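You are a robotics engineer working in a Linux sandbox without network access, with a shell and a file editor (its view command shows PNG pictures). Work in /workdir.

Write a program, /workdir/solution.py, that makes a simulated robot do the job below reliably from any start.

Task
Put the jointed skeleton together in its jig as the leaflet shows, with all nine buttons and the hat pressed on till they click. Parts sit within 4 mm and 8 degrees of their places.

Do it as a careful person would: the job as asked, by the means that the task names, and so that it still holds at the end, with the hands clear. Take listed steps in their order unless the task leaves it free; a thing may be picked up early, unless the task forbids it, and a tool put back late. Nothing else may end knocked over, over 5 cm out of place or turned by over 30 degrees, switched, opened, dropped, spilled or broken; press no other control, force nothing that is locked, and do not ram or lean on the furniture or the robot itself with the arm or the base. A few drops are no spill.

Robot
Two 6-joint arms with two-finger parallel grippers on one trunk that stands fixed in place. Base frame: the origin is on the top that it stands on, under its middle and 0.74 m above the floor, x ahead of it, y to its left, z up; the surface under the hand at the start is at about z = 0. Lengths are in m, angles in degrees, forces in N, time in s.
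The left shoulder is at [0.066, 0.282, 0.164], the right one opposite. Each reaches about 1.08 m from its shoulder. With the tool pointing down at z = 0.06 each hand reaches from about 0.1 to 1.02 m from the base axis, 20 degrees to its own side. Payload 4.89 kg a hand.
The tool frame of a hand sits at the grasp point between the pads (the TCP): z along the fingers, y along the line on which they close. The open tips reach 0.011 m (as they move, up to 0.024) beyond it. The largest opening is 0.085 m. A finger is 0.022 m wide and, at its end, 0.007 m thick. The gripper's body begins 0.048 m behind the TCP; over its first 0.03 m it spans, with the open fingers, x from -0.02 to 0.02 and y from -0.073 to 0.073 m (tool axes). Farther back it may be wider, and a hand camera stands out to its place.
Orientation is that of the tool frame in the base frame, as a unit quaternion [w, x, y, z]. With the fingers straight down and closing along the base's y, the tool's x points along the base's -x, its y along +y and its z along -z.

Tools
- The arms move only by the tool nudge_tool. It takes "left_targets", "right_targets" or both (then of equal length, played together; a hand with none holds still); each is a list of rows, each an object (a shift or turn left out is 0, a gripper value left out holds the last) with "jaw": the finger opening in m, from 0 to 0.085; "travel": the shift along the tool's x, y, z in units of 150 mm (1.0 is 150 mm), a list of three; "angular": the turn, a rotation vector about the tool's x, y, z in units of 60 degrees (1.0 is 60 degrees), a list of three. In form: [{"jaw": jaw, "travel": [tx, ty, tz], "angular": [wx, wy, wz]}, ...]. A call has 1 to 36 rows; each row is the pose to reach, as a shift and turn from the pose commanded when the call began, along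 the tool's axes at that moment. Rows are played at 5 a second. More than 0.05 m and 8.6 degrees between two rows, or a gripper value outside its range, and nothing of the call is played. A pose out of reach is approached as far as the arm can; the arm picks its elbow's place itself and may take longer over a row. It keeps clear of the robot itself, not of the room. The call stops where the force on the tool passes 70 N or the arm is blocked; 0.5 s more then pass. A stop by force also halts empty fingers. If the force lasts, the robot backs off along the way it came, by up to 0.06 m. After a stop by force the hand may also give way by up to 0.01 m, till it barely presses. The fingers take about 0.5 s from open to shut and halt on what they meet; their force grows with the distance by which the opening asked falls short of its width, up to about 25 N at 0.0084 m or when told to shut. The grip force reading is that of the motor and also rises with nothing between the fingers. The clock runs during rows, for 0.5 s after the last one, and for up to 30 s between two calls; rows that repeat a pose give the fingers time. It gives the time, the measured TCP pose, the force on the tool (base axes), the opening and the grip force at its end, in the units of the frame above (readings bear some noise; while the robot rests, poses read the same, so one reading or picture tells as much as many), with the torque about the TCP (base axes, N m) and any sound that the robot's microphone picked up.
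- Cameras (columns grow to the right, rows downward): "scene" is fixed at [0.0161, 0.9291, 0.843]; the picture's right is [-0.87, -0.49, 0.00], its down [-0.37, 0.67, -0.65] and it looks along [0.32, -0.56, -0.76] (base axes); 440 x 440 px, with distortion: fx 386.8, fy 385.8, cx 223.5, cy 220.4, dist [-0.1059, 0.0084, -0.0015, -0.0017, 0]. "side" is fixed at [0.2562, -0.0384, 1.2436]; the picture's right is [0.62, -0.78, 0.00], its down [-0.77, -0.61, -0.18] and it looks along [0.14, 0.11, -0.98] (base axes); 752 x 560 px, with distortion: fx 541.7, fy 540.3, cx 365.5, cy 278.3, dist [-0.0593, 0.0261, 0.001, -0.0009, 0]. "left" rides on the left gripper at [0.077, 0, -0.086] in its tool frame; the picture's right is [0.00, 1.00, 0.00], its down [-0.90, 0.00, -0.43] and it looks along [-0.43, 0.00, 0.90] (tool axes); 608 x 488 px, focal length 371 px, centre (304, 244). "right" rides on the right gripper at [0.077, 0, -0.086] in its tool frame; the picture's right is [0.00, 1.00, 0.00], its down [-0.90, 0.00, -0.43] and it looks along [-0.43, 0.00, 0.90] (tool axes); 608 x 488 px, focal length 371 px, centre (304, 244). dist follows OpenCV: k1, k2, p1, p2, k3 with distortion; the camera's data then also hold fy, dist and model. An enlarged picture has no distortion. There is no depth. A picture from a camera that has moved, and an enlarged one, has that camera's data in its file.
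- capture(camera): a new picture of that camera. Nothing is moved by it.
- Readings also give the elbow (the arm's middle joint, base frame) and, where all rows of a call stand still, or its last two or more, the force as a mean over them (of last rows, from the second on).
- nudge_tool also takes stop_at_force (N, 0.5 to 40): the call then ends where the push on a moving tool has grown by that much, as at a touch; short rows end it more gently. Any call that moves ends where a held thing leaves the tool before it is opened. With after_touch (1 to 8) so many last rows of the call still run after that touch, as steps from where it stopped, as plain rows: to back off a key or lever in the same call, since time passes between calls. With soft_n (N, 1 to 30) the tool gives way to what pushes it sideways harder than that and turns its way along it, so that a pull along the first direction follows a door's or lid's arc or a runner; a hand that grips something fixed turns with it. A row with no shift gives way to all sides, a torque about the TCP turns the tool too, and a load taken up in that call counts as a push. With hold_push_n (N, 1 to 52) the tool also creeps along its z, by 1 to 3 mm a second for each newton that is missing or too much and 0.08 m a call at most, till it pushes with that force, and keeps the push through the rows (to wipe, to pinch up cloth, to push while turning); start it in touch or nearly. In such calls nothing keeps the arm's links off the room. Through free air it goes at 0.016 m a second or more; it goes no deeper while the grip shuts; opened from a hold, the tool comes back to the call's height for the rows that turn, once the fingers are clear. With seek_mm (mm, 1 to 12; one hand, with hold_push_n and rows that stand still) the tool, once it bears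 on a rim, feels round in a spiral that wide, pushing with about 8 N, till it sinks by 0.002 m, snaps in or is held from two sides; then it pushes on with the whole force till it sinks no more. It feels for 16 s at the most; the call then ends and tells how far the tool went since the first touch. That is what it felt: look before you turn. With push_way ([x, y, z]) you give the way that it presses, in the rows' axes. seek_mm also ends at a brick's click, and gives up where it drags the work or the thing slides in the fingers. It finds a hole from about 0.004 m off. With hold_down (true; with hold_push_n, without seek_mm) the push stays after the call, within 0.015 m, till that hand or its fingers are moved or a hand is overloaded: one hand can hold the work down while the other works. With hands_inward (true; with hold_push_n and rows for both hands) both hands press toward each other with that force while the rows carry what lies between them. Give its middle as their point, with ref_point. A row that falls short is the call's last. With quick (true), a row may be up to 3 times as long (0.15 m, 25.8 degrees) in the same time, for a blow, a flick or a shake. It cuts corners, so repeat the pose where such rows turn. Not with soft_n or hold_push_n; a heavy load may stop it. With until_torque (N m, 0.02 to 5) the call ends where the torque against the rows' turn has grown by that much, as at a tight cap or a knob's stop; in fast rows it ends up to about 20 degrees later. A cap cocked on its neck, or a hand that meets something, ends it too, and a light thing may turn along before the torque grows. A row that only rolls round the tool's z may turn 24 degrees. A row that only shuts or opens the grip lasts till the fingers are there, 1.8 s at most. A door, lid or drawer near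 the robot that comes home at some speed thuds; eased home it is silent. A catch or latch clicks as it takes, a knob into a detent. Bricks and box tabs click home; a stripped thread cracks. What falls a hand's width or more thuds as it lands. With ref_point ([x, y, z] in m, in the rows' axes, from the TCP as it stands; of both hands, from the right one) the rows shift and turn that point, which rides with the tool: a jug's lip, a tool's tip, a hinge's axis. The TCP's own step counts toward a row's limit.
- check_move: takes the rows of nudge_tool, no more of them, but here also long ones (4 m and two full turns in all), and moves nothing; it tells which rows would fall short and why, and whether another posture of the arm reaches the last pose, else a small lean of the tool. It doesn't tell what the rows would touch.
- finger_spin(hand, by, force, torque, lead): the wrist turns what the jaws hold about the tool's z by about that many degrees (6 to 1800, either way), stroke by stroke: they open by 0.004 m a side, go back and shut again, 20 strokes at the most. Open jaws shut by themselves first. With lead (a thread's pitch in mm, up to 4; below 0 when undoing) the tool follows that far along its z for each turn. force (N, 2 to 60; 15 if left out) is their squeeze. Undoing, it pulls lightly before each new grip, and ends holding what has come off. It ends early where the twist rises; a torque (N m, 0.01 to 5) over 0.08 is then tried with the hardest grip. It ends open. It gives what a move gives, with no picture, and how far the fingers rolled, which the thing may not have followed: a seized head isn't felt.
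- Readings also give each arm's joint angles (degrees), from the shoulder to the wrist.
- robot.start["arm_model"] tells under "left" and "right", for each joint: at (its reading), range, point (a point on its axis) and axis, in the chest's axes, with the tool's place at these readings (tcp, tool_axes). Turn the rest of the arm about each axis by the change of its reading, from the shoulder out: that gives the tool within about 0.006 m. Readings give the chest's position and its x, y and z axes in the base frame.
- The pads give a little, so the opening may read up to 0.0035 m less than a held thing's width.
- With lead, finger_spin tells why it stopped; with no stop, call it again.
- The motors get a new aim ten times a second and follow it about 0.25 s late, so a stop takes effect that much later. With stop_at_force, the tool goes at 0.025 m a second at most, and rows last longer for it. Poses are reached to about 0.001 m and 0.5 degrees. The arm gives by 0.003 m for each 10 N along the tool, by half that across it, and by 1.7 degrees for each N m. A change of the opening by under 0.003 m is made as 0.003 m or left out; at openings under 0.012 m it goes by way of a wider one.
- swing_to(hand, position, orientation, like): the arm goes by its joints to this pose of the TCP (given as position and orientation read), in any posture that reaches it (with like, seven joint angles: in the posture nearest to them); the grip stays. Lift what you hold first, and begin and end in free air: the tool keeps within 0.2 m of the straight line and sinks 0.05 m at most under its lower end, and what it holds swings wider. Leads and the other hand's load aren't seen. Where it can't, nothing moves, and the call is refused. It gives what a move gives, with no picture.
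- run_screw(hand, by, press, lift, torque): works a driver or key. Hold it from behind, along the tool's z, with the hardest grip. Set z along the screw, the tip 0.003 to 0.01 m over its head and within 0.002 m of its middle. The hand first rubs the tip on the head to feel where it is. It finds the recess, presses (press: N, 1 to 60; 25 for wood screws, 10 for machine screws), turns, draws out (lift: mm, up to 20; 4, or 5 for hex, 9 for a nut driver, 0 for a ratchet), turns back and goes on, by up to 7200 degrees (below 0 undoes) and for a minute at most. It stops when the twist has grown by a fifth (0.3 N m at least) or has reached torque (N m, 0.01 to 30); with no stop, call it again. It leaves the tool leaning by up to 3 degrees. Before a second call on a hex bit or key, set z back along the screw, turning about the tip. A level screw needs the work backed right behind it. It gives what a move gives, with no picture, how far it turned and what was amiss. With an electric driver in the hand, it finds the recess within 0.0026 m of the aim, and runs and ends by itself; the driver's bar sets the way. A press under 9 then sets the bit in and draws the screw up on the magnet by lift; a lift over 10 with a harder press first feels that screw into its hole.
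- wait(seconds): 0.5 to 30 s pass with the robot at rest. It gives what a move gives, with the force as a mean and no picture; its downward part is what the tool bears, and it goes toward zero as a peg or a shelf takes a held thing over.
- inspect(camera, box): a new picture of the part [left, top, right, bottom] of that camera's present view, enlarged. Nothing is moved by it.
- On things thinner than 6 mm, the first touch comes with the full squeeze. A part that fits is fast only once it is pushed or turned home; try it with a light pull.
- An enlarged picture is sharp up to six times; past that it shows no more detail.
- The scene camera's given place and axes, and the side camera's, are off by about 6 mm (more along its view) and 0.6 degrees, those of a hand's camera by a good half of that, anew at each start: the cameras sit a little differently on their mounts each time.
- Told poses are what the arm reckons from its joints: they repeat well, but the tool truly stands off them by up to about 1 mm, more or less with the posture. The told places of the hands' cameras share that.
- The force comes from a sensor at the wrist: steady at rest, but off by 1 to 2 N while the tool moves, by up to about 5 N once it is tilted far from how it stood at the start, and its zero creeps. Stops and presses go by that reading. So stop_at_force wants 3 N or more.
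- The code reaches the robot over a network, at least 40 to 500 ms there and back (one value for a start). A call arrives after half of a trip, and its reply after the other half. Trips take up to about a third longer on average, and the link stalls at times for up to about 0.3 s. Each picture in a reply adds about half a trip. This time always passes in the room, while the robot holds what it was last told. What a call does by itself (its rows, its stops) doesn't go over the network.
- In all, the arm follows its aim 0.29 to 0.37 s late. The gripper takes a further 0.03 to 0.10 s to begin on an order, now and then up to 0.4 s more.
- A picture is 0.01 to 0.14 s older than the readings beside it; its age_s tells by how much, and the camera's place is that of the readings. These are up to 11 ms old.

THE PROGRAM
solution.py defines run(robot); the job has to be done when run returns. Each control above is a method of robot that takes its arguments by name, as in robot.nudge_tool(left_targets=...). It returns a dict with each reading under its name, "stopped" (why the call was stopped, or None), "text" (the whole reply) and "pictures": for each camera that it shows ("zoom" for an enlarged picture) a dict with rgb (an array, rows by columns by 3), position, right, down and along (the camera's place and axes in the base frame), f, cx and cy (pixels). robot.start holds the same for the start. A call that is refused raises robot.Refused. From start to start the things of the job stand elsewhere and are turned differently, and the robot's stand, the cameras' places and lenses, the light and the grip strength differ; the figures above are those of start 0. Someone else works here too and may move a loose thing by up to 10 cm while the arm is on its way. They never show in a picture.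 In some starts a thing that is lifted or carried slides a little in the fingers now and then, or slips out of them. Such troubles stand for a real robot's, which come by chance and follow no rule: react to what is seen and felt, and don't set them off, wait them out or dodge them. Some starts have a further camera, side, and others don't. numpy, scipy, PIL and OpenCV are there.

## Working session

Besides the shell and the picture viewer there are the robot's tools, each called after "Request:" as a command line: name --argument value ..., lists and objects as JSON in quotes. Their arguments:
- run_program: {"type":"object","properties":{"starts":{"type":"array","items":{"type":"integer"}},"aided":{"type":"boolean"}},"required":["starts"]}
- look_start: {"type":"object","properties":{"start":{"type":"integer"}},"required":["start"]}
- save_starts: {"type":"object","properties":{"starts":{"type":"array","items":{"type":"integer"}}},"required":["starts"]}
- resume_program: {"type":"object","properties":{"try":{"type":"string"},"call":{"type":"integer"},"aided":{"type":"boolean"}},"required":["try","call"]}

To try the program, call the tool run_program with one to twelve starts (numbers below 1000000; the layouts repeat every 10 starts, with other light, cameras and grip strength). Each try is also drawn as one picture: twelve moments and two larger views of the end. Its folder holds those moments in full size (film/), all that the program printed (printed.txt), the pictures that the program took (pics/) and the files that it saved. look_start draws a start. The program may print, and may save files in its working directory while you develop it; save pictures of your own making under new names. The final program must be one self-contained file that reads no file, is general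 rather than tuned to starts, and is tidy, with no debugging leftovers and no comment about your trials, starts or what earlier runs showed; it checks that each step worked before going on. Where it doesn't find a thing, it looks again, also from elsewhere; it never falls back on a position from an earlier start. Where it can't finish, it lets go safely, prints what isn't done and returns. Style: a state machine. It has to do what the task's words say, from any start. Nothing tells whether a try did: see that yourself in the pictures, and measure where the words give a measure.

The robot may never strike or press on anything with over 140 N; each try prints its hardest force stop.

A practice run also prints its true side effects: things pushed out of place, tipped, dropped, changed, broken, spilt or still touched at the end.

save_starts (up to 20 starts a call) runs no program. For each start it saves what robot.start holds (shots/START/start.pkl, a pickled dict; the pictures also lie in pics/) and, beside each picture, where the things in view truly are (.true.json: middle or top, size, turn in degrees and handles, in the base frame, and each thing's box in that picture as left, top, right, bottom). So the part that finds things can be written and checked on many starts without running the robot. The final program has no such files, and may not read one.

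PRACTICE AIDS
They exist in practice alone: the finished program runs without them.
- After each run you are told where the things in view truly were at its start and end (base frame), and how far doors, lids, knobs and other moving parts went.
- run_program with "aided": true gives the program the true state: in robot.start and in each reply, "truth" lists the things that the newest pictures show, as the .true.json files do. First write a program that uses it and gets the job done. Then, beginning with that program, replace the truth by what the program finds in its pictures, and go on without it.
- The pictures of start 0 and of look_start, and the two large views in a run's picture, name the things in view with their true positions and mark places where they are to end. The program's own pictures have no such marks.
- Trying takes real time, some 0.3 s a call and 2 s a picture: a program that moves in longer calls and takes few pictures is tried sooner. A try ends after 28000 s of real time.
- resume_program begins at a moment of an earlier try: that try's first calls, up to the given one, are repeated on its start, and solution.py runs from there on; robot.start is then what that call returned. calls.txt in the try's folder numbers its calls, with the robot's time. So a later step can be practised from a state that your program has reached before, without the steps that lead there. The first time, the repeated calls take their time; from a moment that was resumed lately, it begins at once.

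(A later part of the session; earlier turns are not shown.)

View /tmp/g.png

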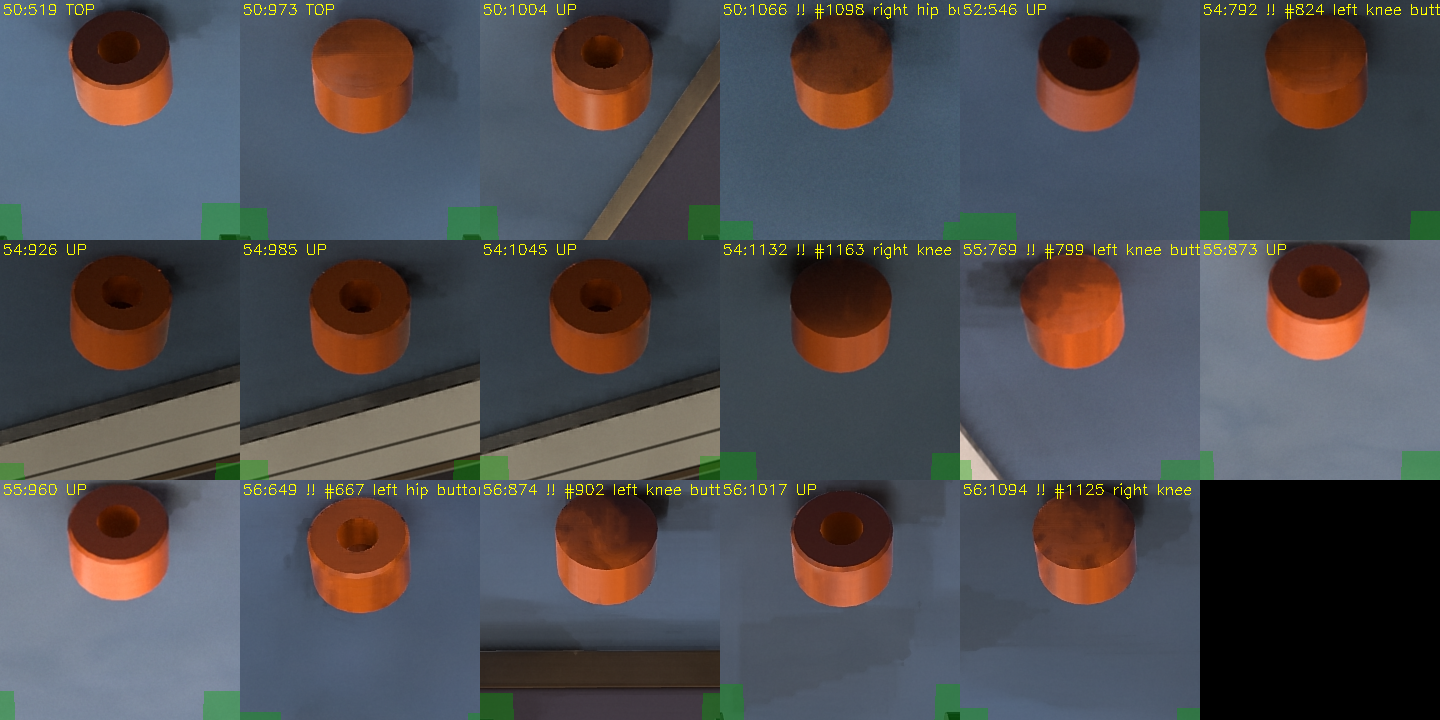

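```bash
cd /workdir && ls && cat build.sh && wc -l src/*.py dev/*.py && ls runs | tail -15
```

```text
build.sh
dev
log.txt
pics
runs
shots
solution.py
src
start0
#!/bin/sh
cd /workdir
if [ "$1" = final ]; then cat src/*.py > solution.py; else cat src/*.py dev/debug.py $1 > solution.py; fi
python3 -c "import ast;ast.parse(open('/workdir/solution.py').read())" && wc -l solution.py
    92 src/00_head.py
   184 src/10_parts.py
   278 src/20_vision.py
   165 src/30_model.py
   138 src/40_arm.py
    76 src/50_grips.py
   142 src/55_table.py
   565 src/60_job.py
    52 dev/base.py
     8 dev/crop.py
    83 dev/debug.py
    29 dev/fit2.py
    34 dev/fitcoll.py
    27 dev/fitshape.py
     9 dev/grid.py
    29 dev/kin.py
    46 dev/lib.py
    21 dev/meas.py
    26 dev/mkresume.py
     9 dev/ortho.py
    19 dev/polar.py
     8 dev/show.py
    21 dev/stress.py
    22 dev/t_btn.py
    34 dev/t_btn2.py
     9 dev/t_crowd.py
    14 dev/t_crowd2.py
    25 dev/t_hole.py
    14 dev/t_hole2.py
     7 dev/t_model.py
    52 dev/t_plan.py
    28 dev/t_probe.py
    16 dev/t_remeasure.py
    12 dev/t_route.py
    14 dev/t_sight.py
    37 dev/t_sight2.py
    18 dev/t_stray.py
    13 dev/t_survey.py
    23 dev/t_tint.py
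    17 dev/t_turns.py
     6 dev/truth.py
     7 dev/zc.py
  2429 total
041_start55
041_start56
041_start57
041_start58
041_start59
042_start50
042_start51
042_start52
042_start53
042_start54
042_start55
042_start56
042_start57
042_start58
042_start59
```

```bash
cd /workdir && cat src/60_job.py
```

```text
# ---------------------------------------------------------------- the job

def view(x, y, z, yaw, pitch=0):
    return flat(x, y, z, yaw) @ turn("y", pitch) @ DOWN


def mirrored(side, pose):
    mirror = mirror_of(side)
    return pose * mirror * mirror[:, None]


JIG_SEARCH = [view(0.36, y, 0.42, 0, 15) for y in (0.05, -0.2, 0.25)]
JIG_VIEWS = [(90, -90, 0.34, 0), (50, -60, 0.13, 0), (0, -60, 0.14, 90), (10, -130, 0.14, -90), (-50, -120, 0.13, 180),
             (-40, -80, 0.3, 180)]                        # u, v, height and yaw, from the jig's origin
OVERVIEWS = [(0, -115, 0.24, 0), (0, -115, 0.24, 180)]
SURVEY = [view(0.2, 0.17, 0.36, -140, 10), view(0.5, 0.53, 0.38, 0, 5), view(0.36, 0.46, 0.38, 165, 5)]
SECOND_SURVEY = [view(0.58, 0.3, 0.38, 45, 5), view(0.4, 0.64, 0.3, 10, 10), view(0.27, 0.66, 0.3, 150, 0),
                 view(0.26, 0.16, 0.32, -160, 5), view(0.56, 0.05, 0.38, 0, 10), view(0.36, 0.2, 0.34, 20, 10)]
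LOOK, CARRY = 0.06, 0.048                                 # heights for a look at a part, and of a carried part
DETOUR = 8                                                # the cost of setting a part aside to take it anew
OFFERS = 3                                                # how often a part is offered to its seat in one grip
LOOKS = 3                                                 # how often a part is examined before it is taken as noted
TRIES = 24                                                # fresh starts and setbacks, for each step


@dataclass(eq=False)
class Plan:
    thing: Thing
    arm: Arm
    grip: Grip
    idle: np.ndarray                                      # the posture in which the other arm waits
    offers: int                                           # those that are left; with none, the part is set aside
    cost: float

    @property
    def tool(self):
        return self.thing.pose @ self.grip.hold

    @property
    def descent(self):
        return [raised(self.tool, height) for height in np.linspace(LOOK, 0, 6)]


def tightness(spare):
    """The cost of having only so much room to spare."""
    return np.interp(spare, (0, 3 * MM, AMPLE), (20, 10, 0), left=np.inf)


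class Job:
    """The state machine. Each state is a method that returns the next state, or None at the end."""

    def __init__(self, robot):
        self.robot = robot
        self.arms = {side: Arm(robot, side) for side in ("left", "right")}
        self.arm = self.arms["left"]                      # the one at work
        self.room, self.table = Room(), Table()
        self.step = self.plan = None
        self.hold = None                                  # the tool's pose in the frame of the part that it holds
        self.seat = self.goal = None                      # where that part is to go: as noted, and as the hand sees it
        self.lost_at = None                               # where a part was last known to be
        self.measured = False                             # no bone has been touched since the pegs were measured
        self.tries, self.misses = Counter(), Counter()    # by step
        self.failed = []                                  # the plans that have failed with the part at hand

    def run(self):
        state = self.begin
        while state:
            try:
                state = state()
            except (Setback, self.robot.Refused) as setback:
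                print(f"{self.step or 'Setting up'}: {setback}")
                if state == self.finish:
                    break
                state = self.finish if not self.may_try() else self.make_room if isinstance(setback, Cramped) else self.recover
        missing = [step for step in STEPS if step not in self.table.fitted]
        print(f"Not done: {', '.join(missing)}." if missing else "The skeleton is put together.")

    def may_try(self):
        self.tries[self.step] += 1 if self.step else TRIES // 4
        return self.tries[self.step] < TRIES

    @property
    def shape(self):
        return STEPS[self.step]

    @property
    def height(self):
        """How high the part is carried. The rib cage may droop in the fingers."""
        return CARRY + 0.02 * (self.shape is RIB_CAGE)

    def lift_from(self, pose):
        return max(self.height - pose[2, 3], 0.026)

    @property
    def load(self):
        """The held part as balls in the tool's frame."""
        if self.hold is None:
            return None
        shape = self.plan.thing.shape
        centres = apply(inverse(self.hold), shape.rim[::20] - (0, 0, shape.height / 2))
        return np.c_[centres, np.full(len(centres), 0.012)]

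    # ------------------------------------------------------------ getting about

    def other(self, arm):
        return self.arms[opposite(arm.side)]

    def travel(self, arm, pose, opening=None, then=()):
        """Takes a hand to a pose, if the robot allows a way there and on through further poses. Tells whether it does."""
        for poses in self.room.routes(arm.side, arm.posture, posture_of(arm.side, pose), self.other(arm).posture, self.load):
            if arm.allows([*poses, *then]):
                arm.follow(poses, opening)
                return True
            if then and arm.allows(poses):
                break
        return False

    def rest(self, arm, posture=RESTS[0]):
        there = np.abs((arm.posture - posture) / (2, 0.01, 0.01, 3, 3, 3)).max() < 1
        return there or self.travel(arm, Figure(arm.side, posture).tool[0])

    def clear_way(self, arm, idle=RESTS[0]):
        """Sends the other arm to wait in a posture. If this arm stands in its way, it draws back first."""
        return self.rest(self.other(arm), idle) or self.rest(arm) and self.rest(self.other(arm), idle)

    def spare(self, arm, tools, idle=RESTS[0], load=None):
        """The least clearance over each series of tool poses (the last axis of poses)."""
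        postures = posture_of(arm.side, tools.reshape(-1, 4, 4))
        return self.room.clearance(arm.side, postures, idle, load).reshape(tools.shape[:-2]).min(-1)

    # ------------------------------------------------------------ looking

    def look_from(self, arm, pose):
        """A picture from a pose, or None if the hand can't get there."""
        if self.spare(arm, pose[None]) < 0 or not self.clear_way(arm) or not self.travel(arm, pose, 0.085):
            return None
        self.arm = arm
        return arm.picture()

    def over_jig(self, u, v, height, yaw):
        return view(*apply(self.table.jig, (u * MM, v * MM, 0))[:2], height, yaw)

    def views_over(self, arm, place):
        """A low and a high pose from which a hand can see a place, as far as there is room for them."""
        away = place[:2] - BASE[:2] * mirror_of(arm.side)[:2]
        x, y = place[:2] + away * (np.clip(np.linalg.norm(away), 0.3, 0.8) / np.linalg.norm(away) - 1)
        for height, yaws in ((0.2, (0, 45, -45, 90, -90)), (0.3, (180, 135, -135, 90, -90))):
            poses = [view(x, y, height, yaw_of(arm.aim @ DOWN) + yaw) for yaw in yaws]
            yield from [pose for pose in poses if self.spare(arm, pose[None]) > AMPLE / 2][:1]

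    def beside_leaflet(self, picture):
        return picture.behind(self.room.leaflet, LEAFLET.solids)

    def look_round(self, arm, pose, shapes=KIT):
        """Notes what can be seen from a pose. Enlarged pictures are exposed anew, so they show what glare hides."""
        picture = self.look_from(arm, pose)
        if picture is None:
            return None
        picture = self.beside_leaflet(picture)
        self.table.note(picture, shapes)
        glare = picture.behind_things([self.table.plate]).glare()
        for _ in range(6):
            density = cv2.blur(np.float32(glare), (130, 130), borderType=cv2.BORDER_CONSTANT)
            _, most, _, (column, row) = cv2.minMaxLoc(cv2.GaussianBlur(density, (0, 0), 10))
            if most < 0.08:
                break
            self.table.note(self.beside_leaflet(arm.enlarge(column, row, 95)), shapes)
            glare[max(row - 60, 0):row + 60, max(column - 75, 0):column + 75] = 0
        return picture

    def look_for_part(self, arm, pose):
        """Tells whether one more part for the present step can be seen from a pose."""
        known = len(self.table.lying(self.shape))
        picture = self.look_round(arm, pose, [self.shape])
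        if picture and len(self.table.lying(self.shape)) <= known:
            self.table.note_stray(picture, self.shape)
        return len(self.table.lying(self.shape)) > known

    def pictures_from(self, poses, thing):
        """Close pictures of a thing from some poses, after which the hand comes back; none if there's no room."""
        arm, here = self.arm, self.arm.aim
        if self.spare(arm, np.array(poses), self.plan.idle) < 0 or not self.travel(arm, poses[0], then=poses[1:]):
            return []
        pictures = [arm.picture(thing)]
        for pose in poses[1:]:
            arm.follow(arm.line(pose, 0.02))
            pictures.append(arm.picture(thing))
        if not self.travel(arm, here):
            raise Setback("there is no clear way back")
        return pictures

    def from_aside(self, thing):
        """One picture leaves the height and tilt of a part in doubt. This gives a second, if there is room for it."""
        return self.pictures_from([self.arm.aim @ shift(0, 0.05, 0)], thing) or self.pictures_from([self.arm.aim @ shift(0, -0.05, 0)], thing)

    def from_above(self, thing):
        """Two pictures from nearly straight above, where least is hidden, if there is room for them."""
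        for yaw in (0, 90, -90, 180):
            above = view(*thing.middle + (0, 0, 0.075), yaw_of(self.arm.aim @ DOWN) + yaw)
            if pictures := self.pictures_from([above @ shift(-0.06, way, 0) for way in (0.03, -0.03)], thing):
                return pictures
        return []

    def examine(self, picture, thing):
        """A bone or the hat as a close picture shows it, or None if it isn't there."""
        seen = level = picture.fit(thing.shape, levelled(thing.pose), LEVEL, 5 * MM)
        askew = picture.fit(thing.shape, thing.pose, ASKEW, 6 * MM)
        if askew.match > level.match + 0.15 or thing.askew and askew.pose[2, 3] > 4 * MM:
            if not thing.upside_down:
                others = self.from_aside(thing)
                fits = [picture.fit(thing.shape, shift(0, 0, rise) @ thing.pose, ASKEW, 6 * MM, others) for rise in (0, -0.01, 0.01)]
                askew = picture.fit(thing.shape, max(fits, key=lambda fit: fit.match).pose, ASKEW, 2 * MM, others)
            seen = askew
        if seen.match < 0.74 or seen.share < 0.3:
            return None
        if self.shape is FOREARM:
            level.shape = askew.shape = BACKS[FOREARM] if picture.shows_back(seen) else FOREARM
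        if seen.upside_down or seen.outline[:, 2].max() > seen.shape.height + 3.5 * MM:
            return replace(askew, askew=True)
        return replace(seen, pose=levelled(seen.pose))

    def examine_button(self, picture, thing):
        """A button as close pictures show it, or None if it isn't there."""
        if thing.askew and thing.looks:
            end = thing.pose @ shift(0, 5.5 * MM, 8 * MM) @ turn("x", -90)
            swapped = thing.shape is TOPPLED_BUTTON and self.plan.grip is RIGHTING and picture.shows_hole(end)
            return replace(thing, pose=thing.pose @ turn("z", 180 * swapped))
        yaw = yaw_of(thing.pose)
        level = picture.fit(BUTTON, levelled(thing.pose), LEVEL, 5 * MM)
        if level.match > 0.9 and not thing.askew and not picture.shows_hole(level.pose @ shift(0, 0, 11 * MM)):
            return Thing(BUTTON, flat(*level.pose[:2, 3], 0, yaw))
        others = [other for other in self.table.things if other is not thing and other.shape.tint != "pale"]
        pictures = self.from_above(thing) or [picture, *self.from_aside(thing)]
        body = tumbled_button([each.behind_things(others) for each in pictures], thing.middle)
        if body is None:
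            return None
        (x, y, z), axis = body[:3, 3], body[:3, 2]
        if axis[2] < 0.7:
            yaw += wrap(2 * (np.degrees(np.arctan2(axis[1], axis[0])) - 90 - yaw)) / 2
            return Thing(TOPPLED_BUTTON, flat(x, y, max(z - 8 * MM, 0), yaw), askew=True)
        if pictures[0].shows_hole(body @ shift(0, 0, 5.5 * MM)):
            return Thing(UPTURNED_BUTTON, flat(x, y, max(z - 6 * MM, 0), yaw_of(self.arm.aim) - 90), askew=True)
        return Thing(BUTTON, flat(x, y, z - 6 * MM, yaw), askew=True) if z > 9 * MM else Thing(BUTTON, flat(x, y, 0, yaw))

    # ------------------------------------------------------------ planning

    def plans_for(self, thing):
        """The ways to take a thing."""
        grips = GRIPS[thing.shape]
        holds = np.array([grip.hold for grip in grips])
        tools = thing.pose @ holds
        series = np.stack([raised(tools, height) for height in (0, LOOK / 3, LOOK)], 1)
        costs = np.interp(self.table.crowding(thing, grips) / MM, (-12, -1, 3), (80, 8, 0)) + [grip.cost for grip in grips]
        costs += [3 * (apply(inverse(hold), thing.shape.middle)[0] < -0.025) for hold in holds]      # hidden by the fingers
        fits = np.array([grip.direct for grip in grips])
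        seated = np.array(self.table.seats(self.step))[None] @ holds[fits][:, None]
        seated = np.stack([seated, raised(seated, self.height)], 2)
        plans = []
        for arm in self.arms.values():
            postures = posture_of(arm.side, tools)
            effort = np.abs(postures[:, 5]) / 200 + postures[:, 1] + (arm is not self.arm)
            for plan in self.failed:
                effort += [2 * (plan.arm is arm and plan.grip is grip) + (plan.grip.place == grip.place) for grip in grips]
            best = np.full(len(grips), np.inf)
            for rank, idle in enumerate(RESTS):
                spare, onward = self.spare(arm, series, idle), np.full(len(grips), np.inf)
                if thing.upside_down:
                    onward[fits] = 0
                elif spare.max() > 0 and not thing.askew:
                    onward[fits] = tightness(self.spare(arm, seated, idle).max(1)) / 2
                total = costs + effort + 0.5 * rank + tightness(spare) + np.minimum(onward, DETOUR)
                plans += [Plan(thing, arm, grips[i], idle, OFFERS * (onward[i] < DETOUR), total[i]) for i in np.flatnonzero(total < best)]
                best = np.minimum(best, total)
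                if best.min() < 3 or spare.max() < -0.5:
                    break
        return plans

    # ------------------------------------------------------------ the states

    def begin(self):
        for arm in self.arms.values():
            arm.follow(arm.line(shift(0, 0, max(0.36 - arm.pose[2, 3], 0)) @ arm.aim, 0.03))
        return self.find_jig

    def find_jig(self):
        for arm in self.arms.values():
            for pose in JIG_SEARCH:
                picture = self.look_from(arm, mirrored(arm.side, pose))
                for thing in distinct(picture.search([JIG], freedom=LOOSE)) if picture else []:
                    self.table.jig = levelled(thing.pose)
                    return self.survey
        raise Setback("the jig isn't to be seen")

    def survey(self):
        """Each hand in turn calibrates its camera on the jig and looks over its side of the table."""
        edges = []
        for arm in self.arms.values():
            pictures = []
            for place in JIG_VIEWS:
                picture = self.look_from(arm, self.over_jig(*place))
                pictures += [picture] if picture else []
                if picture and self.room.leaflet is None:
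                    self.room.leaflet = next((thing.pose for thing in distinct(picture.search([LEAFLET], freedom=LOOSE))), None)
            if len(pictures) < 4 or self.room.leaflet is None:
                raise Setback("the jig or the leaflet isn't seen from enough sides")
            arm.correction, jig, match = calibrate(pictures, self.table.jig)
            if match < 0.8:
                raise Setback("the pictures of the jig don't agree")
            self.table.jig = levelled(jig)
            self.room.leaflet = levelled(pictures[0].fit(LEAFLET, self.room.leaflet, LOOSE, 8 * MM).pose)
            for picture in (pictures[0], pictures[-1]):
                self.table.note(self.beside_leaflet(picture))
            pictures = [self.look_round(arm, mirrored(arm.side, pose)) for pose in SURVEY]
            edges += [picture.table_edge() for picture in pictures if picture]
        self.room.wall = min(filter(None, edges), default=self.room.wall)
        for arm in (self.arm, self.other(self.arm)):
            for pose in SECOND_SURVEY:
                if not self.table.complete:
                    self.look_round(arm, mirrored(arm.side, pose))
        return self.choose

    def choose(self):
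        """Takes up the next step of the leaflet, and brings a hand over a part for it."""
        self.plan = None
        self.step = next((step for step in STEPS if step not in self.table.fitted), None)
        if self.step is None or not self.may_try():
            return self.finish
        if self.step not in SLOTS and not self.measured:
            return self.measure
        plans = [plan for thing in self.table.lying(self.shape) for plan in self.plans_for(thing)]
        for plan in sorted(plans, key=lambda plan: (not plan.thing.askew, plan.cost))[:60]:
            if self.clear_way(plan.arm, plan.idle) and self.travel(plan.arm, plan.descent[0], plan.grip.opening, plan.descent):
                self.plan, self.arm = plan, plan.arm
                return self.approach
        return self.search

    def measure(self):
        """Measures the fitted bones against each other, and so their pegs."""
        self.measured = True
        for arm in (self.arm, self.other(self.arm)):
            for place in OVERVIEWS:
                picture = self.look_from(arm, self.over_jig(*place))
                if picture:
                    self.table.remeasure(picture)
                    return self.choose
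        return self.choose

    def search(self):
        """Looks from further places until a part for the step shows."""
        for arm in (self.arm, self.other(self.arm)):
            poses = [self.over_jig(*place) for place in OVERVIEWS] + [mirrored(arm.side, pose) for pose in SURVEY + SECOND_SURVEY]
            if any(self.look_for_part(arm, pose) for pose in poses):
                return self.choose
        print(f"{self.step}: no part for it is found within reach")
        return self.finish

    def look_nearby(self):
        """Looks for a part that has been moved or has slipped, from over its last place."""
        place, self.lost_at = self.lost_at, None
        for arm in (self.arm, self.other(self.arm)):
            poses = list(self.views_over(arm, place))
            if any(self.look_for_part(arm, pose) for pose in poses) or len(poses) > 1:
                break
        return self.choose

    def approach(self):
        """Looks closely whether the part still lies as noted, and just how."""
        noted = self.plan.thing
        if noted.looks >= LOOKS:
            return self.grasp
        examine = self.examine_button if self.shape is BUTTON else self.examine
        seen = examine(self.arm.picture(noted), noted)
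        self.table.loose.remove(noted)
        if seen is None:
            self.lost_at = noted.middle
            raise Setback("the part is no longer where it was")
        seen.looks = noted.looks + 1
        self.table.loose.append(seen)
        self.plan.thing = seen
        as_planned = (seen.shape, seen.askew) == (noted.shape, noted.askew) and angle_between(seen.pose, noted.pose) < 25
        as_planned &= seen.upside_down or abs(seen.middle - noted.middle)[2] < 3 * MM
        as_planned &= noted.looks > 0 or not seen.askew    # among other things, the grip depends on just where it lies
        return self.grasp if as_planned and self.arm.allows(self.plan.descent) else self.choose

    def grasp(self):
        arm, plan, tool = self.arm, self.plan, self.plan.tool
        doubt = 2 * MM if plan.thing.askew else 0
        arm.settle(raised(tool, plan.thing.shape.height + 3 * MM + doubt))
        arm.feel(deeper(tool, doubt), 6, 2.5 * MM)
        self.table.loose.remove(plan.thing)
        self.lost_at = plan.thing.middle
        if arm.short_of(tool) > 3 * MM + doubt:
            raise Setback("the fingers met something on the way down")
        arm.grip(0)
        if not -4.5 * MM < arm.opening - plan.grip.width < 2 * MM:
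            raise Setback("the fingers didn't close on the part")
        along, _, depth = (inverse(tool) @ arm.pose)[:3, 3]
        self.hold, self.lost_at = plan.grip.hold @ shift(along, 0, depth), None
        self.table.vacated += [plan.thing] * (not plan.thing.askew)
        lift = self.lift_from(plan.thing.pose)           # from among other things, it has to go straight up
        arm.follow(arm.line(shift(0, 0, lift) @ arm.aim if plan.thing.askew else raised(arm.aim, lift), 0.015))
        return self.set_aside if not plan.offers else self.turn_over if plan.thing.upside_down else self.carry

    def turn_over(self):
        """Turns a part that lay the wrong way up, sets it on the table and lets it tip the rest of the way."""
        arm = self.arm
        self.plan.offers = 0
        standing = self.plan.thing.shape.turned @ self.hold
        arm.follow(arm.line(shift(0, 0, 0.08) @ arm.aim, 0.02))
        for things in self.table.free_spots(self.shape, arm.pose):
            tools = np.array([thing.pose for thing in things]) @ standing
            series = np.stack([shift(0, 0, rise) @ tools for rise in (0.06, 0.01)], 1)
            spare = self.spare(arm, series, self.plan.idle, self.load)
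            best = np.argmax(spare)
            if spare[best] > 0.7 * AMPLE and self.travel(arm, series[best, 0], then=[tools[best]]):
                arm.play(arm.line(shift(0, 0, -5 * MM) @ tools[best], 3 * MM), stop_at_force=3)
                arm.grip(0.05)
                self.hold, self.lost_at = None, things[best].middle
                arm.follow(arm.line(shift(0, 0, 0.08) @ arm.aim, 0.02))
                return self.look_nearby
        return self.set_aside

    def set_aside(self):
        """Lays the held part on a free spot, from which it can be taken in a grip that suits the jig."""
        arm = self.arm
        self.plan.offers, self.failed = 0, [self.plan]
        for roomy in (True, False):
            for things in self.table.free_spots(self.plan.thing.shape, arm.pose @ inverse(self.hold)):
                tools = np.array([thing.pose for thing in things]) @ self.hold
                series = np.stack([raised(tools, self.height), tools], 1)
                costs = tightness(self.spare(arm, series, self.plan.idle, self.load))
                best = np.argmin(costs + np.abs(posture_of(arm.side, tools)[:, 5] - arm.posture[5]) / 400)
                if costs[best] == np.inf or roomy and not any(plan.cost < DETOUR for plan in self.plans_for(things[best])):
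                    continue
                if self.travel(arm, series[best, 0], then=[tools[best]]):
                    arm.follow(arm.line(raised(tools[best], 0.02), 0.015))
                    arm.feel(deeper(tools[best], 8 * MM), 3, 2.5 * MM)
                    self.table.loose.append(things[best])
                    self.release()
                    return self.choose
        self.plan.offers = int(self.plan.grip.direct and not self.plan.thing.upside_down)
        raise Setback("there is no free spot on the table")

    def release(self):
        self.arm.grip(self.arm.opening + 2 * PLAY)
        self.hold = None
        self.arm.retreat(LOOK, 0.025)

    def carry(self):
        """Takes the part over its seat."""
        arm, seats = self.arm, self.table.seats(self.step)
        self.plan.offers -= 1
        tools = np.array(seats) @ self.hold
        series = np.stack([raised(tools, self.lift_from(seats[0])), tools], 1)
        costs = tightness(self.spare(arm, series, self.plan.idle, self.load))
        for i in np.argsort(costs + np.abs(posture_of(arm.side, tools)[:, 5] - arm.posture[5]) / 40):
            if costs[i] < np.inf and self.travel(arm, series[i, 0], then=[tools[i]]):
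                self.seat = seats[i]
                return self.sight
        self.plan.offers = 0
        raise Setback("there is no clear way to the jig")

    def sight(self):
        """Measures how the part lies in the fingers, and where its seat is."""
        arm, shape = self.arm, self.shape
        picture = arm.picture()
        freedom = np.array([2, 2, 0.3, 1, 1, 0.1] if shape is BUTTON else [3, 3, 0.4, 8, 8, 20]) * MM
        fit = picture.fit_or_askew if shape.tint == "pale" else picture.fit
        held = fit(shape, arm.pose @ inverse(self.hold), freedom, 3 * MM)
        if tilt_of(held.pose) > 6 and self.step in SLOTS:  # it hangs from the fingers, and swings back as it is set down
            pinch = shift(*self.plan.grip.place, PLATE / 2)
            held.pose = flat(*(held.pose @ pinch)[:2, 3], (arm.pose @ inverse(self.hold) @ pinch)[2, 3], yaw_of(held.pose)) @ inverse(pinch)
        picky = self.tries[self.step] < 3                 # later on, a new grip would hardly be better
        if held.match < (0.65 if picky else 0.3) or tilt_of(held.pose) > (2 if picky and self.step not in SLOTS else 6):
            self.plan.offers = 0
            raise Setback("the part doesn't lie right in the fingers")
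        self.hold = inverse(held.pose) @ arm.pose
        self.goal = self.table.offset(picture.behind_things([held])) @ self.seat
        return self.insert

    def insert(self):
        """Lowers the part onto its seat. After several misses, it tries a little to this side and to that."""
        arm, snaps = self.arm, self.shape in (BUTTON, HAT)
        misses = self.misses[self.step]
        aside = MM * COMPASS[68 * misses % len(COMPASS)] * (misses > 1 and self.plan.offers < OFFERS - 1)
        tool = shift(*aside, 0) @ self.goal @ self.hold
        arm.clicked = False
        arm.settle(raised(tool, 0.011 if self.step in SLOTS else 0.009 if snaps else 0.017))
        arm.feel(deeper(tool, 2 * MM), 7)
        if arm.short_of(tool) > (4.5 if self.step in SLOTS else 3) * MM and not (snaps and arm.clicked):
            self.misses[self.step] += 1
            raise Setback("the part doesn't go down on its seat")
        if snaps and not arm.clicked:
            arm.feel(deeper(tool, 7 * MM), 25)
        self.release()
        return self.press if snaps and not arm.clicked else self.check

    def press(self):
        """Presses a part that hasn't clicked yet with the tips of the shut fingers."""
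        arm = self.arm
        top = self.goal @ shift(0, 0, 11 * MM if self.shape is BUTTON else PLATE)
        tool = view(*top[:2, 3], top[2, 3] + tip_at(0), yaw_of(arm.aim @ DOWN))
        arm.grip(0)
        arm.settle(raised(tool, 0.01))
        arm.feel(deeper(tool, 0.013), 40)
        arm.retreat(LOOK, 0.025)
        arm.grip(self.plan.grip.opening)
        return self.check

    def check(self):
        """Looks whether the part lies in its seat, and notes just how."""
        shape, picture = self.shape, self.arm.picture()
        offset = self.table.offset(picture.behind(self.seat, shape.solids))
        free = picture.fit(shape, offset @ self.seat, np.array([3, 3, 2, 30, 30, 50]) * MM, 3 * MM)
        pose = inverse(offset) @ picture.fit(shape, offset @ self.seat, SEATED, 3 * MM).pose
        there = free.match > (0.74 if shape.tint == "pale" else 0.6) and distance(pose, self.seat) < 3 * MM and tilt_of(free.pose) < 3
        if not there and not (self.arm.clicked and shape in (BUTTON, HAT)):
            self.lost_at = self.seat[:3, 3]
            raise Setback("the part isn't in its place")
        self.table.fitted[self.step] = Thing(shape, levelled(pose, self.seat[2, 3]) if there else self.seat)
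        self.measured &= shape is BUTTON and len(self.table.fitted) < len(STEPS) - 1
        self.failed = []
        return self.choose

    def make_room(self):
        """Sends the other arm as far out of the way as it goes."""
        if self.rest(self.other(self.arm), RESTS[-1]) and self.plan:
            self.plan.idle = RESTS[-1]
        return self.recover

    def recover(self):
        """Gets the hand clear after a setback. A part that is still held is offered again or laid down, a lost one looked for."""
        arm, plan = self.arm, self.plan
        if self.step is None:
            return self.begin
        if plan is None:
            return self.choose
        if self.hold is not None:
            self.measured = False
            arm.grip(0)
            part = arm.pose @ inverse(self.hold)
            if arm.opening > plan.grip.width / 2:
                arm.retreat(max(self.height - part[2, 3], 0))
                return self.carry if plan.offers else self.set_aside
            self.hold, self.lost_at = None, apply(part, self.shape.middle)
        self.failed.append(plan)
        self.plan = None
        if arm.pose[2, 3] < 0.075:
            arm.grip(max(arm.opening + PLAY, plan.grip.opening))
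            arm.retreat(LOOK)
        return self.choose if self.lost_at is None else self.look_nearby

    def finish(self):
        """Lets go of what may still be held, and takes both hands clear."""
        if self.hold is not None:
            self.arm.feel(raised(self.arm.aim, -(self.arm.pose @ inverse(self.hold))[2, 3]), 4)
            self.release()
        for arm in (self.arm, self.other(self.arm)):
            self.rest(arm)


def run(robot):
    Job(robot).run()
```

```bash
cd /workdir && cat src/20_vision.py
```

```text
# ---------------------------------------------------------------- seeing

TABLE_AREA = np.array([(-0.06, -0.86), (0.8, 0.86)])
LEVEL = np.array([9, 9, 0.5, 1, 1, 200]) * MM          # how freely a fit may shift (m) and turn (rad) a part
LOOSE = np.array([15, 15, 8, 20, 20, 200]) * MM
ASKEW = np.array([9, 9, 6, 150, 150, 200]) * MM
SEATED = np.array([2, 2, 0.1, 0.5, 0.5, 40]) * MM


def tip_at(opening):
    """How far the fingertips reach beyond the TCP."""
    return np.interp(opening, (0.03, 0.045, 0.06, 0.085), (0.0238, 0.0218, 0.019, 0.011))


def finger_solids(opening):
    tip, inner = tip_at(opening), opening / 2 - 1.5 * MM
    pad = [(0.012, inner, tip + MM), (0.012, inner + 0.011, tip + MM), (0.012, inner + 0.017, tip - 0.016),
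           (0.012, inner, tip - 0.04), (0.012, inner + 0.018, tip - 0.04)]
    link = [(0.016, inner + 0.001, tip - 0.036), (0.012, inner + 0.031, tip - 0.042), (0.02, 0.006, -0.06), (0.01, 0.07, -0.07)]
    return [np.r_[np.multiply(part, (1, side, 1)), np.multiply(part, (-1, side, 1))]
            for part in (pad, link) for side in (1, -1)]


def camera_pose(data):
    pose = shift(*data["position"])
    pose[:3, :3] = Rotation.from_matrix(np.c_[data["right"], data["down"], data["along"]]).as_matrix()
    return pose


class Picture:
    """A picture from a hand's camera, with a mask of what the fingers and other things hide."""

    def __init__(self, data, correction):
        self.rgb = np.float32(data["rgb"])
        red, green, blue = cv2.split(self.rgb)
        self.tints = {"pale": red, "warm": red - blue, "orange": red - 0.6 * (green + blue),
                      "purple": np.log(self.rgb + 15) @ np.float32([120, -150, 30])}
        self.told = camera_pose(data)
        self.camera = self.told @ correction
        self.focal, self.centre = data["f"], np.array([data["cx"], data["cy"]]) - 0.5
        self.hidden = np.zeros(self.rgb.shape[:2], np.float32)

    def project(self, points):
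        local = (points - self.camera[:3, 3]) @ self.camera[:3, :3]
        return np.float32(self.centre + self.focal * local[..., :2] / np.maximum(local[..., 2:], 5 * MM))

    def pixel_size(self, point):
        return max((point - self.camera[:3, 3]) @ self.camera[:3, 2], 0.05) / self.focal

    def sample(self, image, points):
        return cv2.remap(image, self.project(points), None, cv2.INTER_LINEAR, borderMode=cv2.BORDER_REPLICATE)

    def shows(self, points):
        return cv2.remap(self.hidden, self.project(points), None, cv2.INTER_LINEAR, borderValue=1.0) == 0

    def behind(self, pose, solids):
        """The same picture, in which these convex solids hide what lies behind them."""
        other = copy(self)
        other.hidden = self.hidden.copy()
        for solid in solids:
            outline = cv2.convexHull(self.project(apply(pose, solid)))
            cv2.fillConvexPoly(other.hidden, np.int32(outline.round()), 1.0)
        return other

    def behind_things(self, things):
        return self.behind(np.eye(4), [apply(thing.pose, solid) for thing in things for solid in thing.shape.solids])

    def tint_for(self, shape, floor):
        """The tint in which a part stands out. On the table a button does so by its warmth, even in bright light."""
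        return self.tints["warm" if shape is BUTTON and floor < PLATE / 2 else shape.tint]

    def fall(self, points, tint):
        """How steeply a tint falls off along each row of points."""
        profiles = cv2.GaussianBlur(self.sample(tint, points), (7, 3), 1.2, sigmaY=0.6)
        return np.maximum(profiles[:, :-2] - profiles[:, 2:], 0) * self.shows(points[:, 1:-1])

    def edges(self, shape, pose, reach):
        """Looks for a shape's outline within reach of a pose. A wall that faces the camera shows two edges.

        Gives the outline points that have an edge, the normals of the planes of sight through these edges, the
        points' offsets from the planes, which of them face the camera, and how many points were in view.
        """
        rim, normals = apply(pose, shape.rim), shape.normals @ pose[:3, :3].T
        step = max(0.5 * self.pixel_size(rim.mean(0)), 0.1 * MM)
        count = int(np.ceil(reach / step)) + 3
        points = rim[:, None] + step * np.arange(-count, count + 1)[:, None] * normals[:, None]
        in_view = self.shows(points[:, count - 3:count + 4]).all(1)
        tint = self.tint_for(shape, pose[2, 3])
        fall = self.fall(points, tint)
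        facing = (((self.camera[:3, 3] - rim) * normals).sum(1) > 0) & (shape.wall > 0)
        fall[facing] += self.fall(points - shape.wall * pose[:3, 2], tint)[facing]
        nearness = 1 - 0.5 * np.linspace(-1, 1, fall.shape[1]) ** 2
        best = (fall * nearness)[:, 1:-1].argmax(1) + 1
        before, peak, after = (fall[np.arange(len(rim)), best + i] for i in (-1, 0, 1))
        offset = (best + 1 - count + np.clip((after - before) / (4 * peak - 2 * before - 2 * after + 1e-6), -1, 1)) * step
        found = in_view & (peak > max(3.0, 0.15 * np.percentile(peak, 70)))
        planes = np.cross(rim - self.camera[:3, 3], shape.tangents @ pose[:3, :3].T)
        planes /= (planes * normals).sum(1, keepdims=True)
        return rim[found], planes[found], offset[found], facing[found], in_view.sum()

    def fit(self, shape, pose, freedom=LEVEL, reach=4 * MM, others=()):
        """The thing of this shape that lies near a pose, as this and perhaps other pictures show it."""
        motion, match, share = align([(picture, Thing(shape, pose)) for picture in (self, *others)], freedom, reach)
        return Thing(shape, motion @ pose, match, share)

    def fit_or_askew(self, shape, pose, freedom, reach):
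        """The same, but if the outline agrees much better with that of a part that lies askew, it gives that."""
        level, askew = self.fit(shape, pose, freedom, reach), self.fit(shape, pose, ASKEW, 5 * MM)
        return replace(askew, askew=True) if askew.match > max(level.match + 0.1, 0.8) else level

    def shows_back(self, forearm):
        """Tells the back of a forearm from its face, which has a dark line along it."""
        u, v = np.meshgrid(np.linspace(-4, 4, 17) * MM, np.arange(-40, -20, 2) * MM)
        points = apply(forearm.pose, np.dstack([u, v, 0 * u + PLATE]))
        profiles = self.sample(self.rgb, points)[self.shows(points).all(1), :, 2]
        if len(profiles) < 3:
            return forearm.upside_down
        profile = np.median(profiles, 0)
        return profile.min() > 0.85 * min(profile[0], profile[-1])

    def shows_hole(self, face):
        """Tells the underside of a button from its top."""
        centres = np.array([(u, v) for u in (-1.5, 0, 1.5) for v in (-1.5, 0, 1.5)])[:, None]
        rings = [np.pad(MM * (centres + radius * COMPASS), ((0, 0), (0, 0), (0, 1))) for radius in (2, 4.6)]
        inner, outer = (np.log(self.sample(self.rgb[..., 0], apply(face, ring)) + 10) for ring in rings)
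        return np.percentile(outer - inner, 25, axis=1).max() > 0.12

    def orange_patch(self, point):
        """How far the orange patch next to a point reaches in each direction of the picture, if there is one."""
        redness = cv2.GaussianBlur(np.log((self.rgb[..., 0] + 15) / (self.rgb[..., 1] + 15)), (0, 0), 1)
        mask = cv2.morphologyEx(np.uint8((redness > 0.38) & (self.hidden == 0)), cv2.MORPH_OPEN, np.ones((5, 5)))
        rims = [rim[:, 0] for rim in cv2.findContours(mask, cv2.RETR_EXTERNAL, cv2.CHAIN_APPROX_NONE)[0]
                if 6 * MM < cv2.minEnclosingCircle(rim)[1] * self.pixel_size(point) < 14 * MM]
        rim = min(rims, key=lambda rim: np.linalg.norm(rim.mean(0) - self.project(point)), default=None)
        return None if rim is None else (rim @ COMPASS.T).max(0)

    def has_colour(self, thing):
        """Tells a bone from its print on the jig, and a button from other round things, by how much yellower it is."""
        rim, normals = thing.shape.rim, thing.shape.normals
        rings = np.array([apply(thing.pose, rim + way * normals) for way in (-3 * MM, 4 * MM)])
        inner, outer = self.sample(self.rgb, rings)[:, self.shows(rings).all(0)] + 1
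        yellower = np.median(np.log(inner[:, 1] / inner[:, 2] * outer[:, 2] / outer[:, 1])) if len(inner) else 0
        return thing.shape is HAT or yellower > (0.4 if thing.shape is BUTTON else 0.13)

    def glare(self):
        """The mask of what is too bright to show much."""
        return cv2.morphologyEx(np.uint8(self.rgb[..., 2] > 215), cv2.MORPH_OPEN, np.ones((9, 9))) * (self.hidden == 0)

    def table_edge(self):
        """How far ahead the table ends, if the picture shows that."""
        x, y = np.meshgrid(np.arange(0.62, 0.9, 2 * MM), np.arange(-0.6, 0.6, 5 * MM))
        points = np.dstack([x, y, 0 * x])
        profiles = self.sample(self.tints["warm"], points)[self.shows(points).all(1)]
        return x[0, np.median(np.diff(profiles), 0).argmax()] if len(profiles) > 15 else None

    def search(self, shapes, floor=0.0, freedom=LEVEL, trust=0.8):
        """Finds the things of these shapes that lie at about the height of a floor."""
        cell = 2 * MM
        grid = np.stack(np.meshgrid(*(np.arange(low, high, cell) for low, high in TABLE_AREA.T)), -1)
        found = []
        for shape in shapes:
            points = np.dstack([grid, np.full(grid.shape[:2], floor + shape.height)])
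            in_view = np.uint8(self.shows(points))
            left, top, width, height = cv2.boundingRect(in_view)
            if min(width, height) < 10:
                continue
            crop = np.s_[top:top + height, left:left + width]
            blur = 0.4 * cell / self.pixel_size(points[crop].mean((0, 1)))
            view = self.sample(cv2.GaussianBlur(self.tint_for(shape, floor), (0, 0), blur), points[crop])
            slope = np.dstack(np.gradient(cv2.GaussianBlur(view, (0, 0), 0.8))[::-1])
            slope *= cv2.erode(in_view[crop], np.ones((3, 3)))[..., None] / (np.linalg.norm(slope, axis=2, keepdims=True) + 4)
            for row, column, yaw in best_matches(slope, shape, cell):
                pose = flat(*grid[crop][row, column], floor, yaw) @ shift(*-shape.middle[:2], 0)
                found.append(self.fit(shape, pose, freedom, 3 * MM + shape.radius / 30))
        return [thing for thing in found if thing.trust > trust]


def best_matches(slope, shape, cell):
    """The cells and turns at which a shape's outline agrees best with a field of edge directions."""
    size = int(shape.radius / cell) + 2
    yaws = np.arange(0, 360 / shape.symmetry, 360 / np.ceil(shape.radius / (1.2 * MM)))
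    rim, normals, scores = shape.rim[shape.level] - shape.middle, shape.normals[shape.level], []
    for yaw in yaws:
        columns, rows = np.int32(apply(turn("z", yaw), rim)[:, :2].T / cell + size + 0.5)
        kernel = np.zeros((2 * size + 1, 2 * size + 1, 2), np.float32)
        np.add.at(kernel, (rows, columns), apply(turn("z", yaw), -normals)[:, :2] / len(rows))
        scores.append(sum(cv2.filter2D(slope[..., i], -1, kernel[..., i], borderType=cv2.BORDER_CONSTANT) for i in (0, 1)))
    best = np.max(scores, 0)
    peaks = np.argwhere((best > 0.33) & (best == cv2.dilate(best, np.ones((7, 7)))))
    peaks = sorted(peaks, key=lambda peak: -best[tuple(peak)])[:KIT.get(shape, 1) + 8]
    return [(row, column, yaws[np.argmax([score[row, column] for score in scores])]) for row, column in peaks]


def align(sights, freedom, reach):
    """Moves things together until their outlines lie on the edges of their pictures.

    Gives the motion, the share of the outlines in view that then has an edge, and the share that is in view.
    """
    middle = np.mean([thing.middle for _, thing in sights], 0)
    grain = max(0.6 * sights[0][0].pixel_size(middle), 0.25 * MM)
    stiffness = np.diag(np.r_[freedom, 0.2 * grain] ** -2.0)
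    motion, gone = np.eye(4), np.zeros(7)
    for reach in np.maximum(reach * np.array([1, 1, 0.6, 0.4, 0.25, 0.15, 0.15]), 1.5 * grain):
        *columns, in_view = zip(*(picture.edges(thing.shape, motion @ thing.pose, reach) for picture, thing in sights))
        points, planes, offsets, facing = (np.concatenate(column) for column in columns)
        pivot = apply(motion, middle)
        slopes = np.c_[planes, np.cross(points - pivot, planes), np.ones(len(points))]
        step = robust_step(slopes, offsets - gone[6], max(reach / 3, 0.5 * grain) * (1 + facing), stiffness, gone)
        motion = shift(*pivot) @ twist(step) @ shift(*-pivot) @ motion
        gone += step
    matched = (np.abs(offsets - gone[6]) < 1.5 * grain).sum()
    return motion, matched / max(sum(in_view), 15), sum(in_view) / sum(len(thing.shape.rim) for _, thing in sights)


def robust_step(slopes, offsets, noise, stiffness, gone):
    """A least-squares step that gives little weight to stray edges and is held back by a prior."""
    step = np.zeros(len(gone))
    for _ in range(4):
        weights = 1 / (noise ** 2 + (offsets - slopes @ step) ** 2) / 4
        step = np.linalg.solve(slopes.T * weights @ slopes + stiffness, slopes.T * weights @ offsets - stiffness @ gone)
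    return step


def tumbled_button(pictures, near):
    """The pose of the body of a button that lies any way up, from its silhouettes, or None. Its ends may be swapped."""
    patches = [picture.orange_patch(near) for picture in pictures]
    if any(patch is None for patch in patches):
        return None
    weights, origins = [np.diag([0, 0, 1e-3])], [near]
    for picture, patch in zip(pictures, patches):
        ray = picture.camera[:3, :3] @ np.r_[2 * patch @ COMPASS / len(COMPASS) - picture.centre, picture.focal]
        weights.append(np.eye(3) - np.outer(ray, ray) / (ray @ ray))
        origins.append(picture.camera[:3, 3])
    middle = np.linalg.solve(sum(weights), sum(weight @ origin for weight, origin in zip(weights, origins)))

    def misfit(pose):
        body = apply(pose, BUTTON_BODY)
        errors = np.array([(picture.project(body) @ COMPASS.T).max(0) for picture in pictures]) - patches
        return np.std(errors + np.roll(errors, len(COMPASS) // 2, 1)) * pictures[0].pixel_size(middle)

    pose = min((flat(*middle, yaw) @ turn("x", tilt) for tilt in range(0, 91, 10) for yaw in range(0, 360, 10)), key=misfit)
    return pose if misfit(pose) < 1.5 * MM and 0 < middle[2] < 0.05 else None


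def distinct(things):
    """Of things that overlap, keeps the one that was seen best."""
    kept = []
    for thing in sorted(things, key=lambda thing: -thing.trust):
        near = [other for other in kept if np.linalg.norm(other.middle - thing.middle) < other.shape.radius + thing.shape.radius]
        if not any(other.overlaps(thing) for other in near):
            kept.append(thing)
    return kept


def calibrate(pictures, jig):
    """Finds how a hand's camera really sits, and the jig with it, from pictures of the jig's print."""
    correction, jig, gone = np.eye(4), levelled(jig), np.zeros(13)
    stiffness = np.diag((np.array([5, 5, 5, 10, 10, 10, 50, 50, 0.01, 2, 2, 100, 0.1]) * MM) ** -2.0)
    for round_ in range(8):
        slopes, offsets = [], []
        middle = apply(jig, JIG.middle)
        for picture in pictures:
            picture.camera = picture.told @ correction
            seen = picture.fit(JIG, jig, LOOSE, 12 * MM).pose if round_ < 3 else jig
            points, planes, offset, *_ = picture.edges(JIG, seen, 2 * MM)
            offset += ((points - apply(jig @ inverse(seen), points)) * planes).sum(1)
            local, sights = apply(inverse(picture.camera), points), planes @ picture.camera[:3, :3]
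            slopes.append(np.c_[-sights, -np.cross(local, sights), planes, np.cross(points - middle, planes), np.ones(len(points))])
            offsets.append(offset - gone[12])
        step = robust_step(np.concatenate(slopes), np.concatenate(offsets), 3 * MM if round_ < 2 else 0.4 * MM, stiffness, gone)
        correction = correction @ twist(step)
        jig = shift(*middle) @ twist(step[6:]) @ shift(*-middle) @ jig
        gone += step
    for picture in pictures:
        picture.camera = picture.told @ correction
    return correction, jig, np.mean(np.abs(np.concatenate(offsets)) < 0.7 * MM)
```

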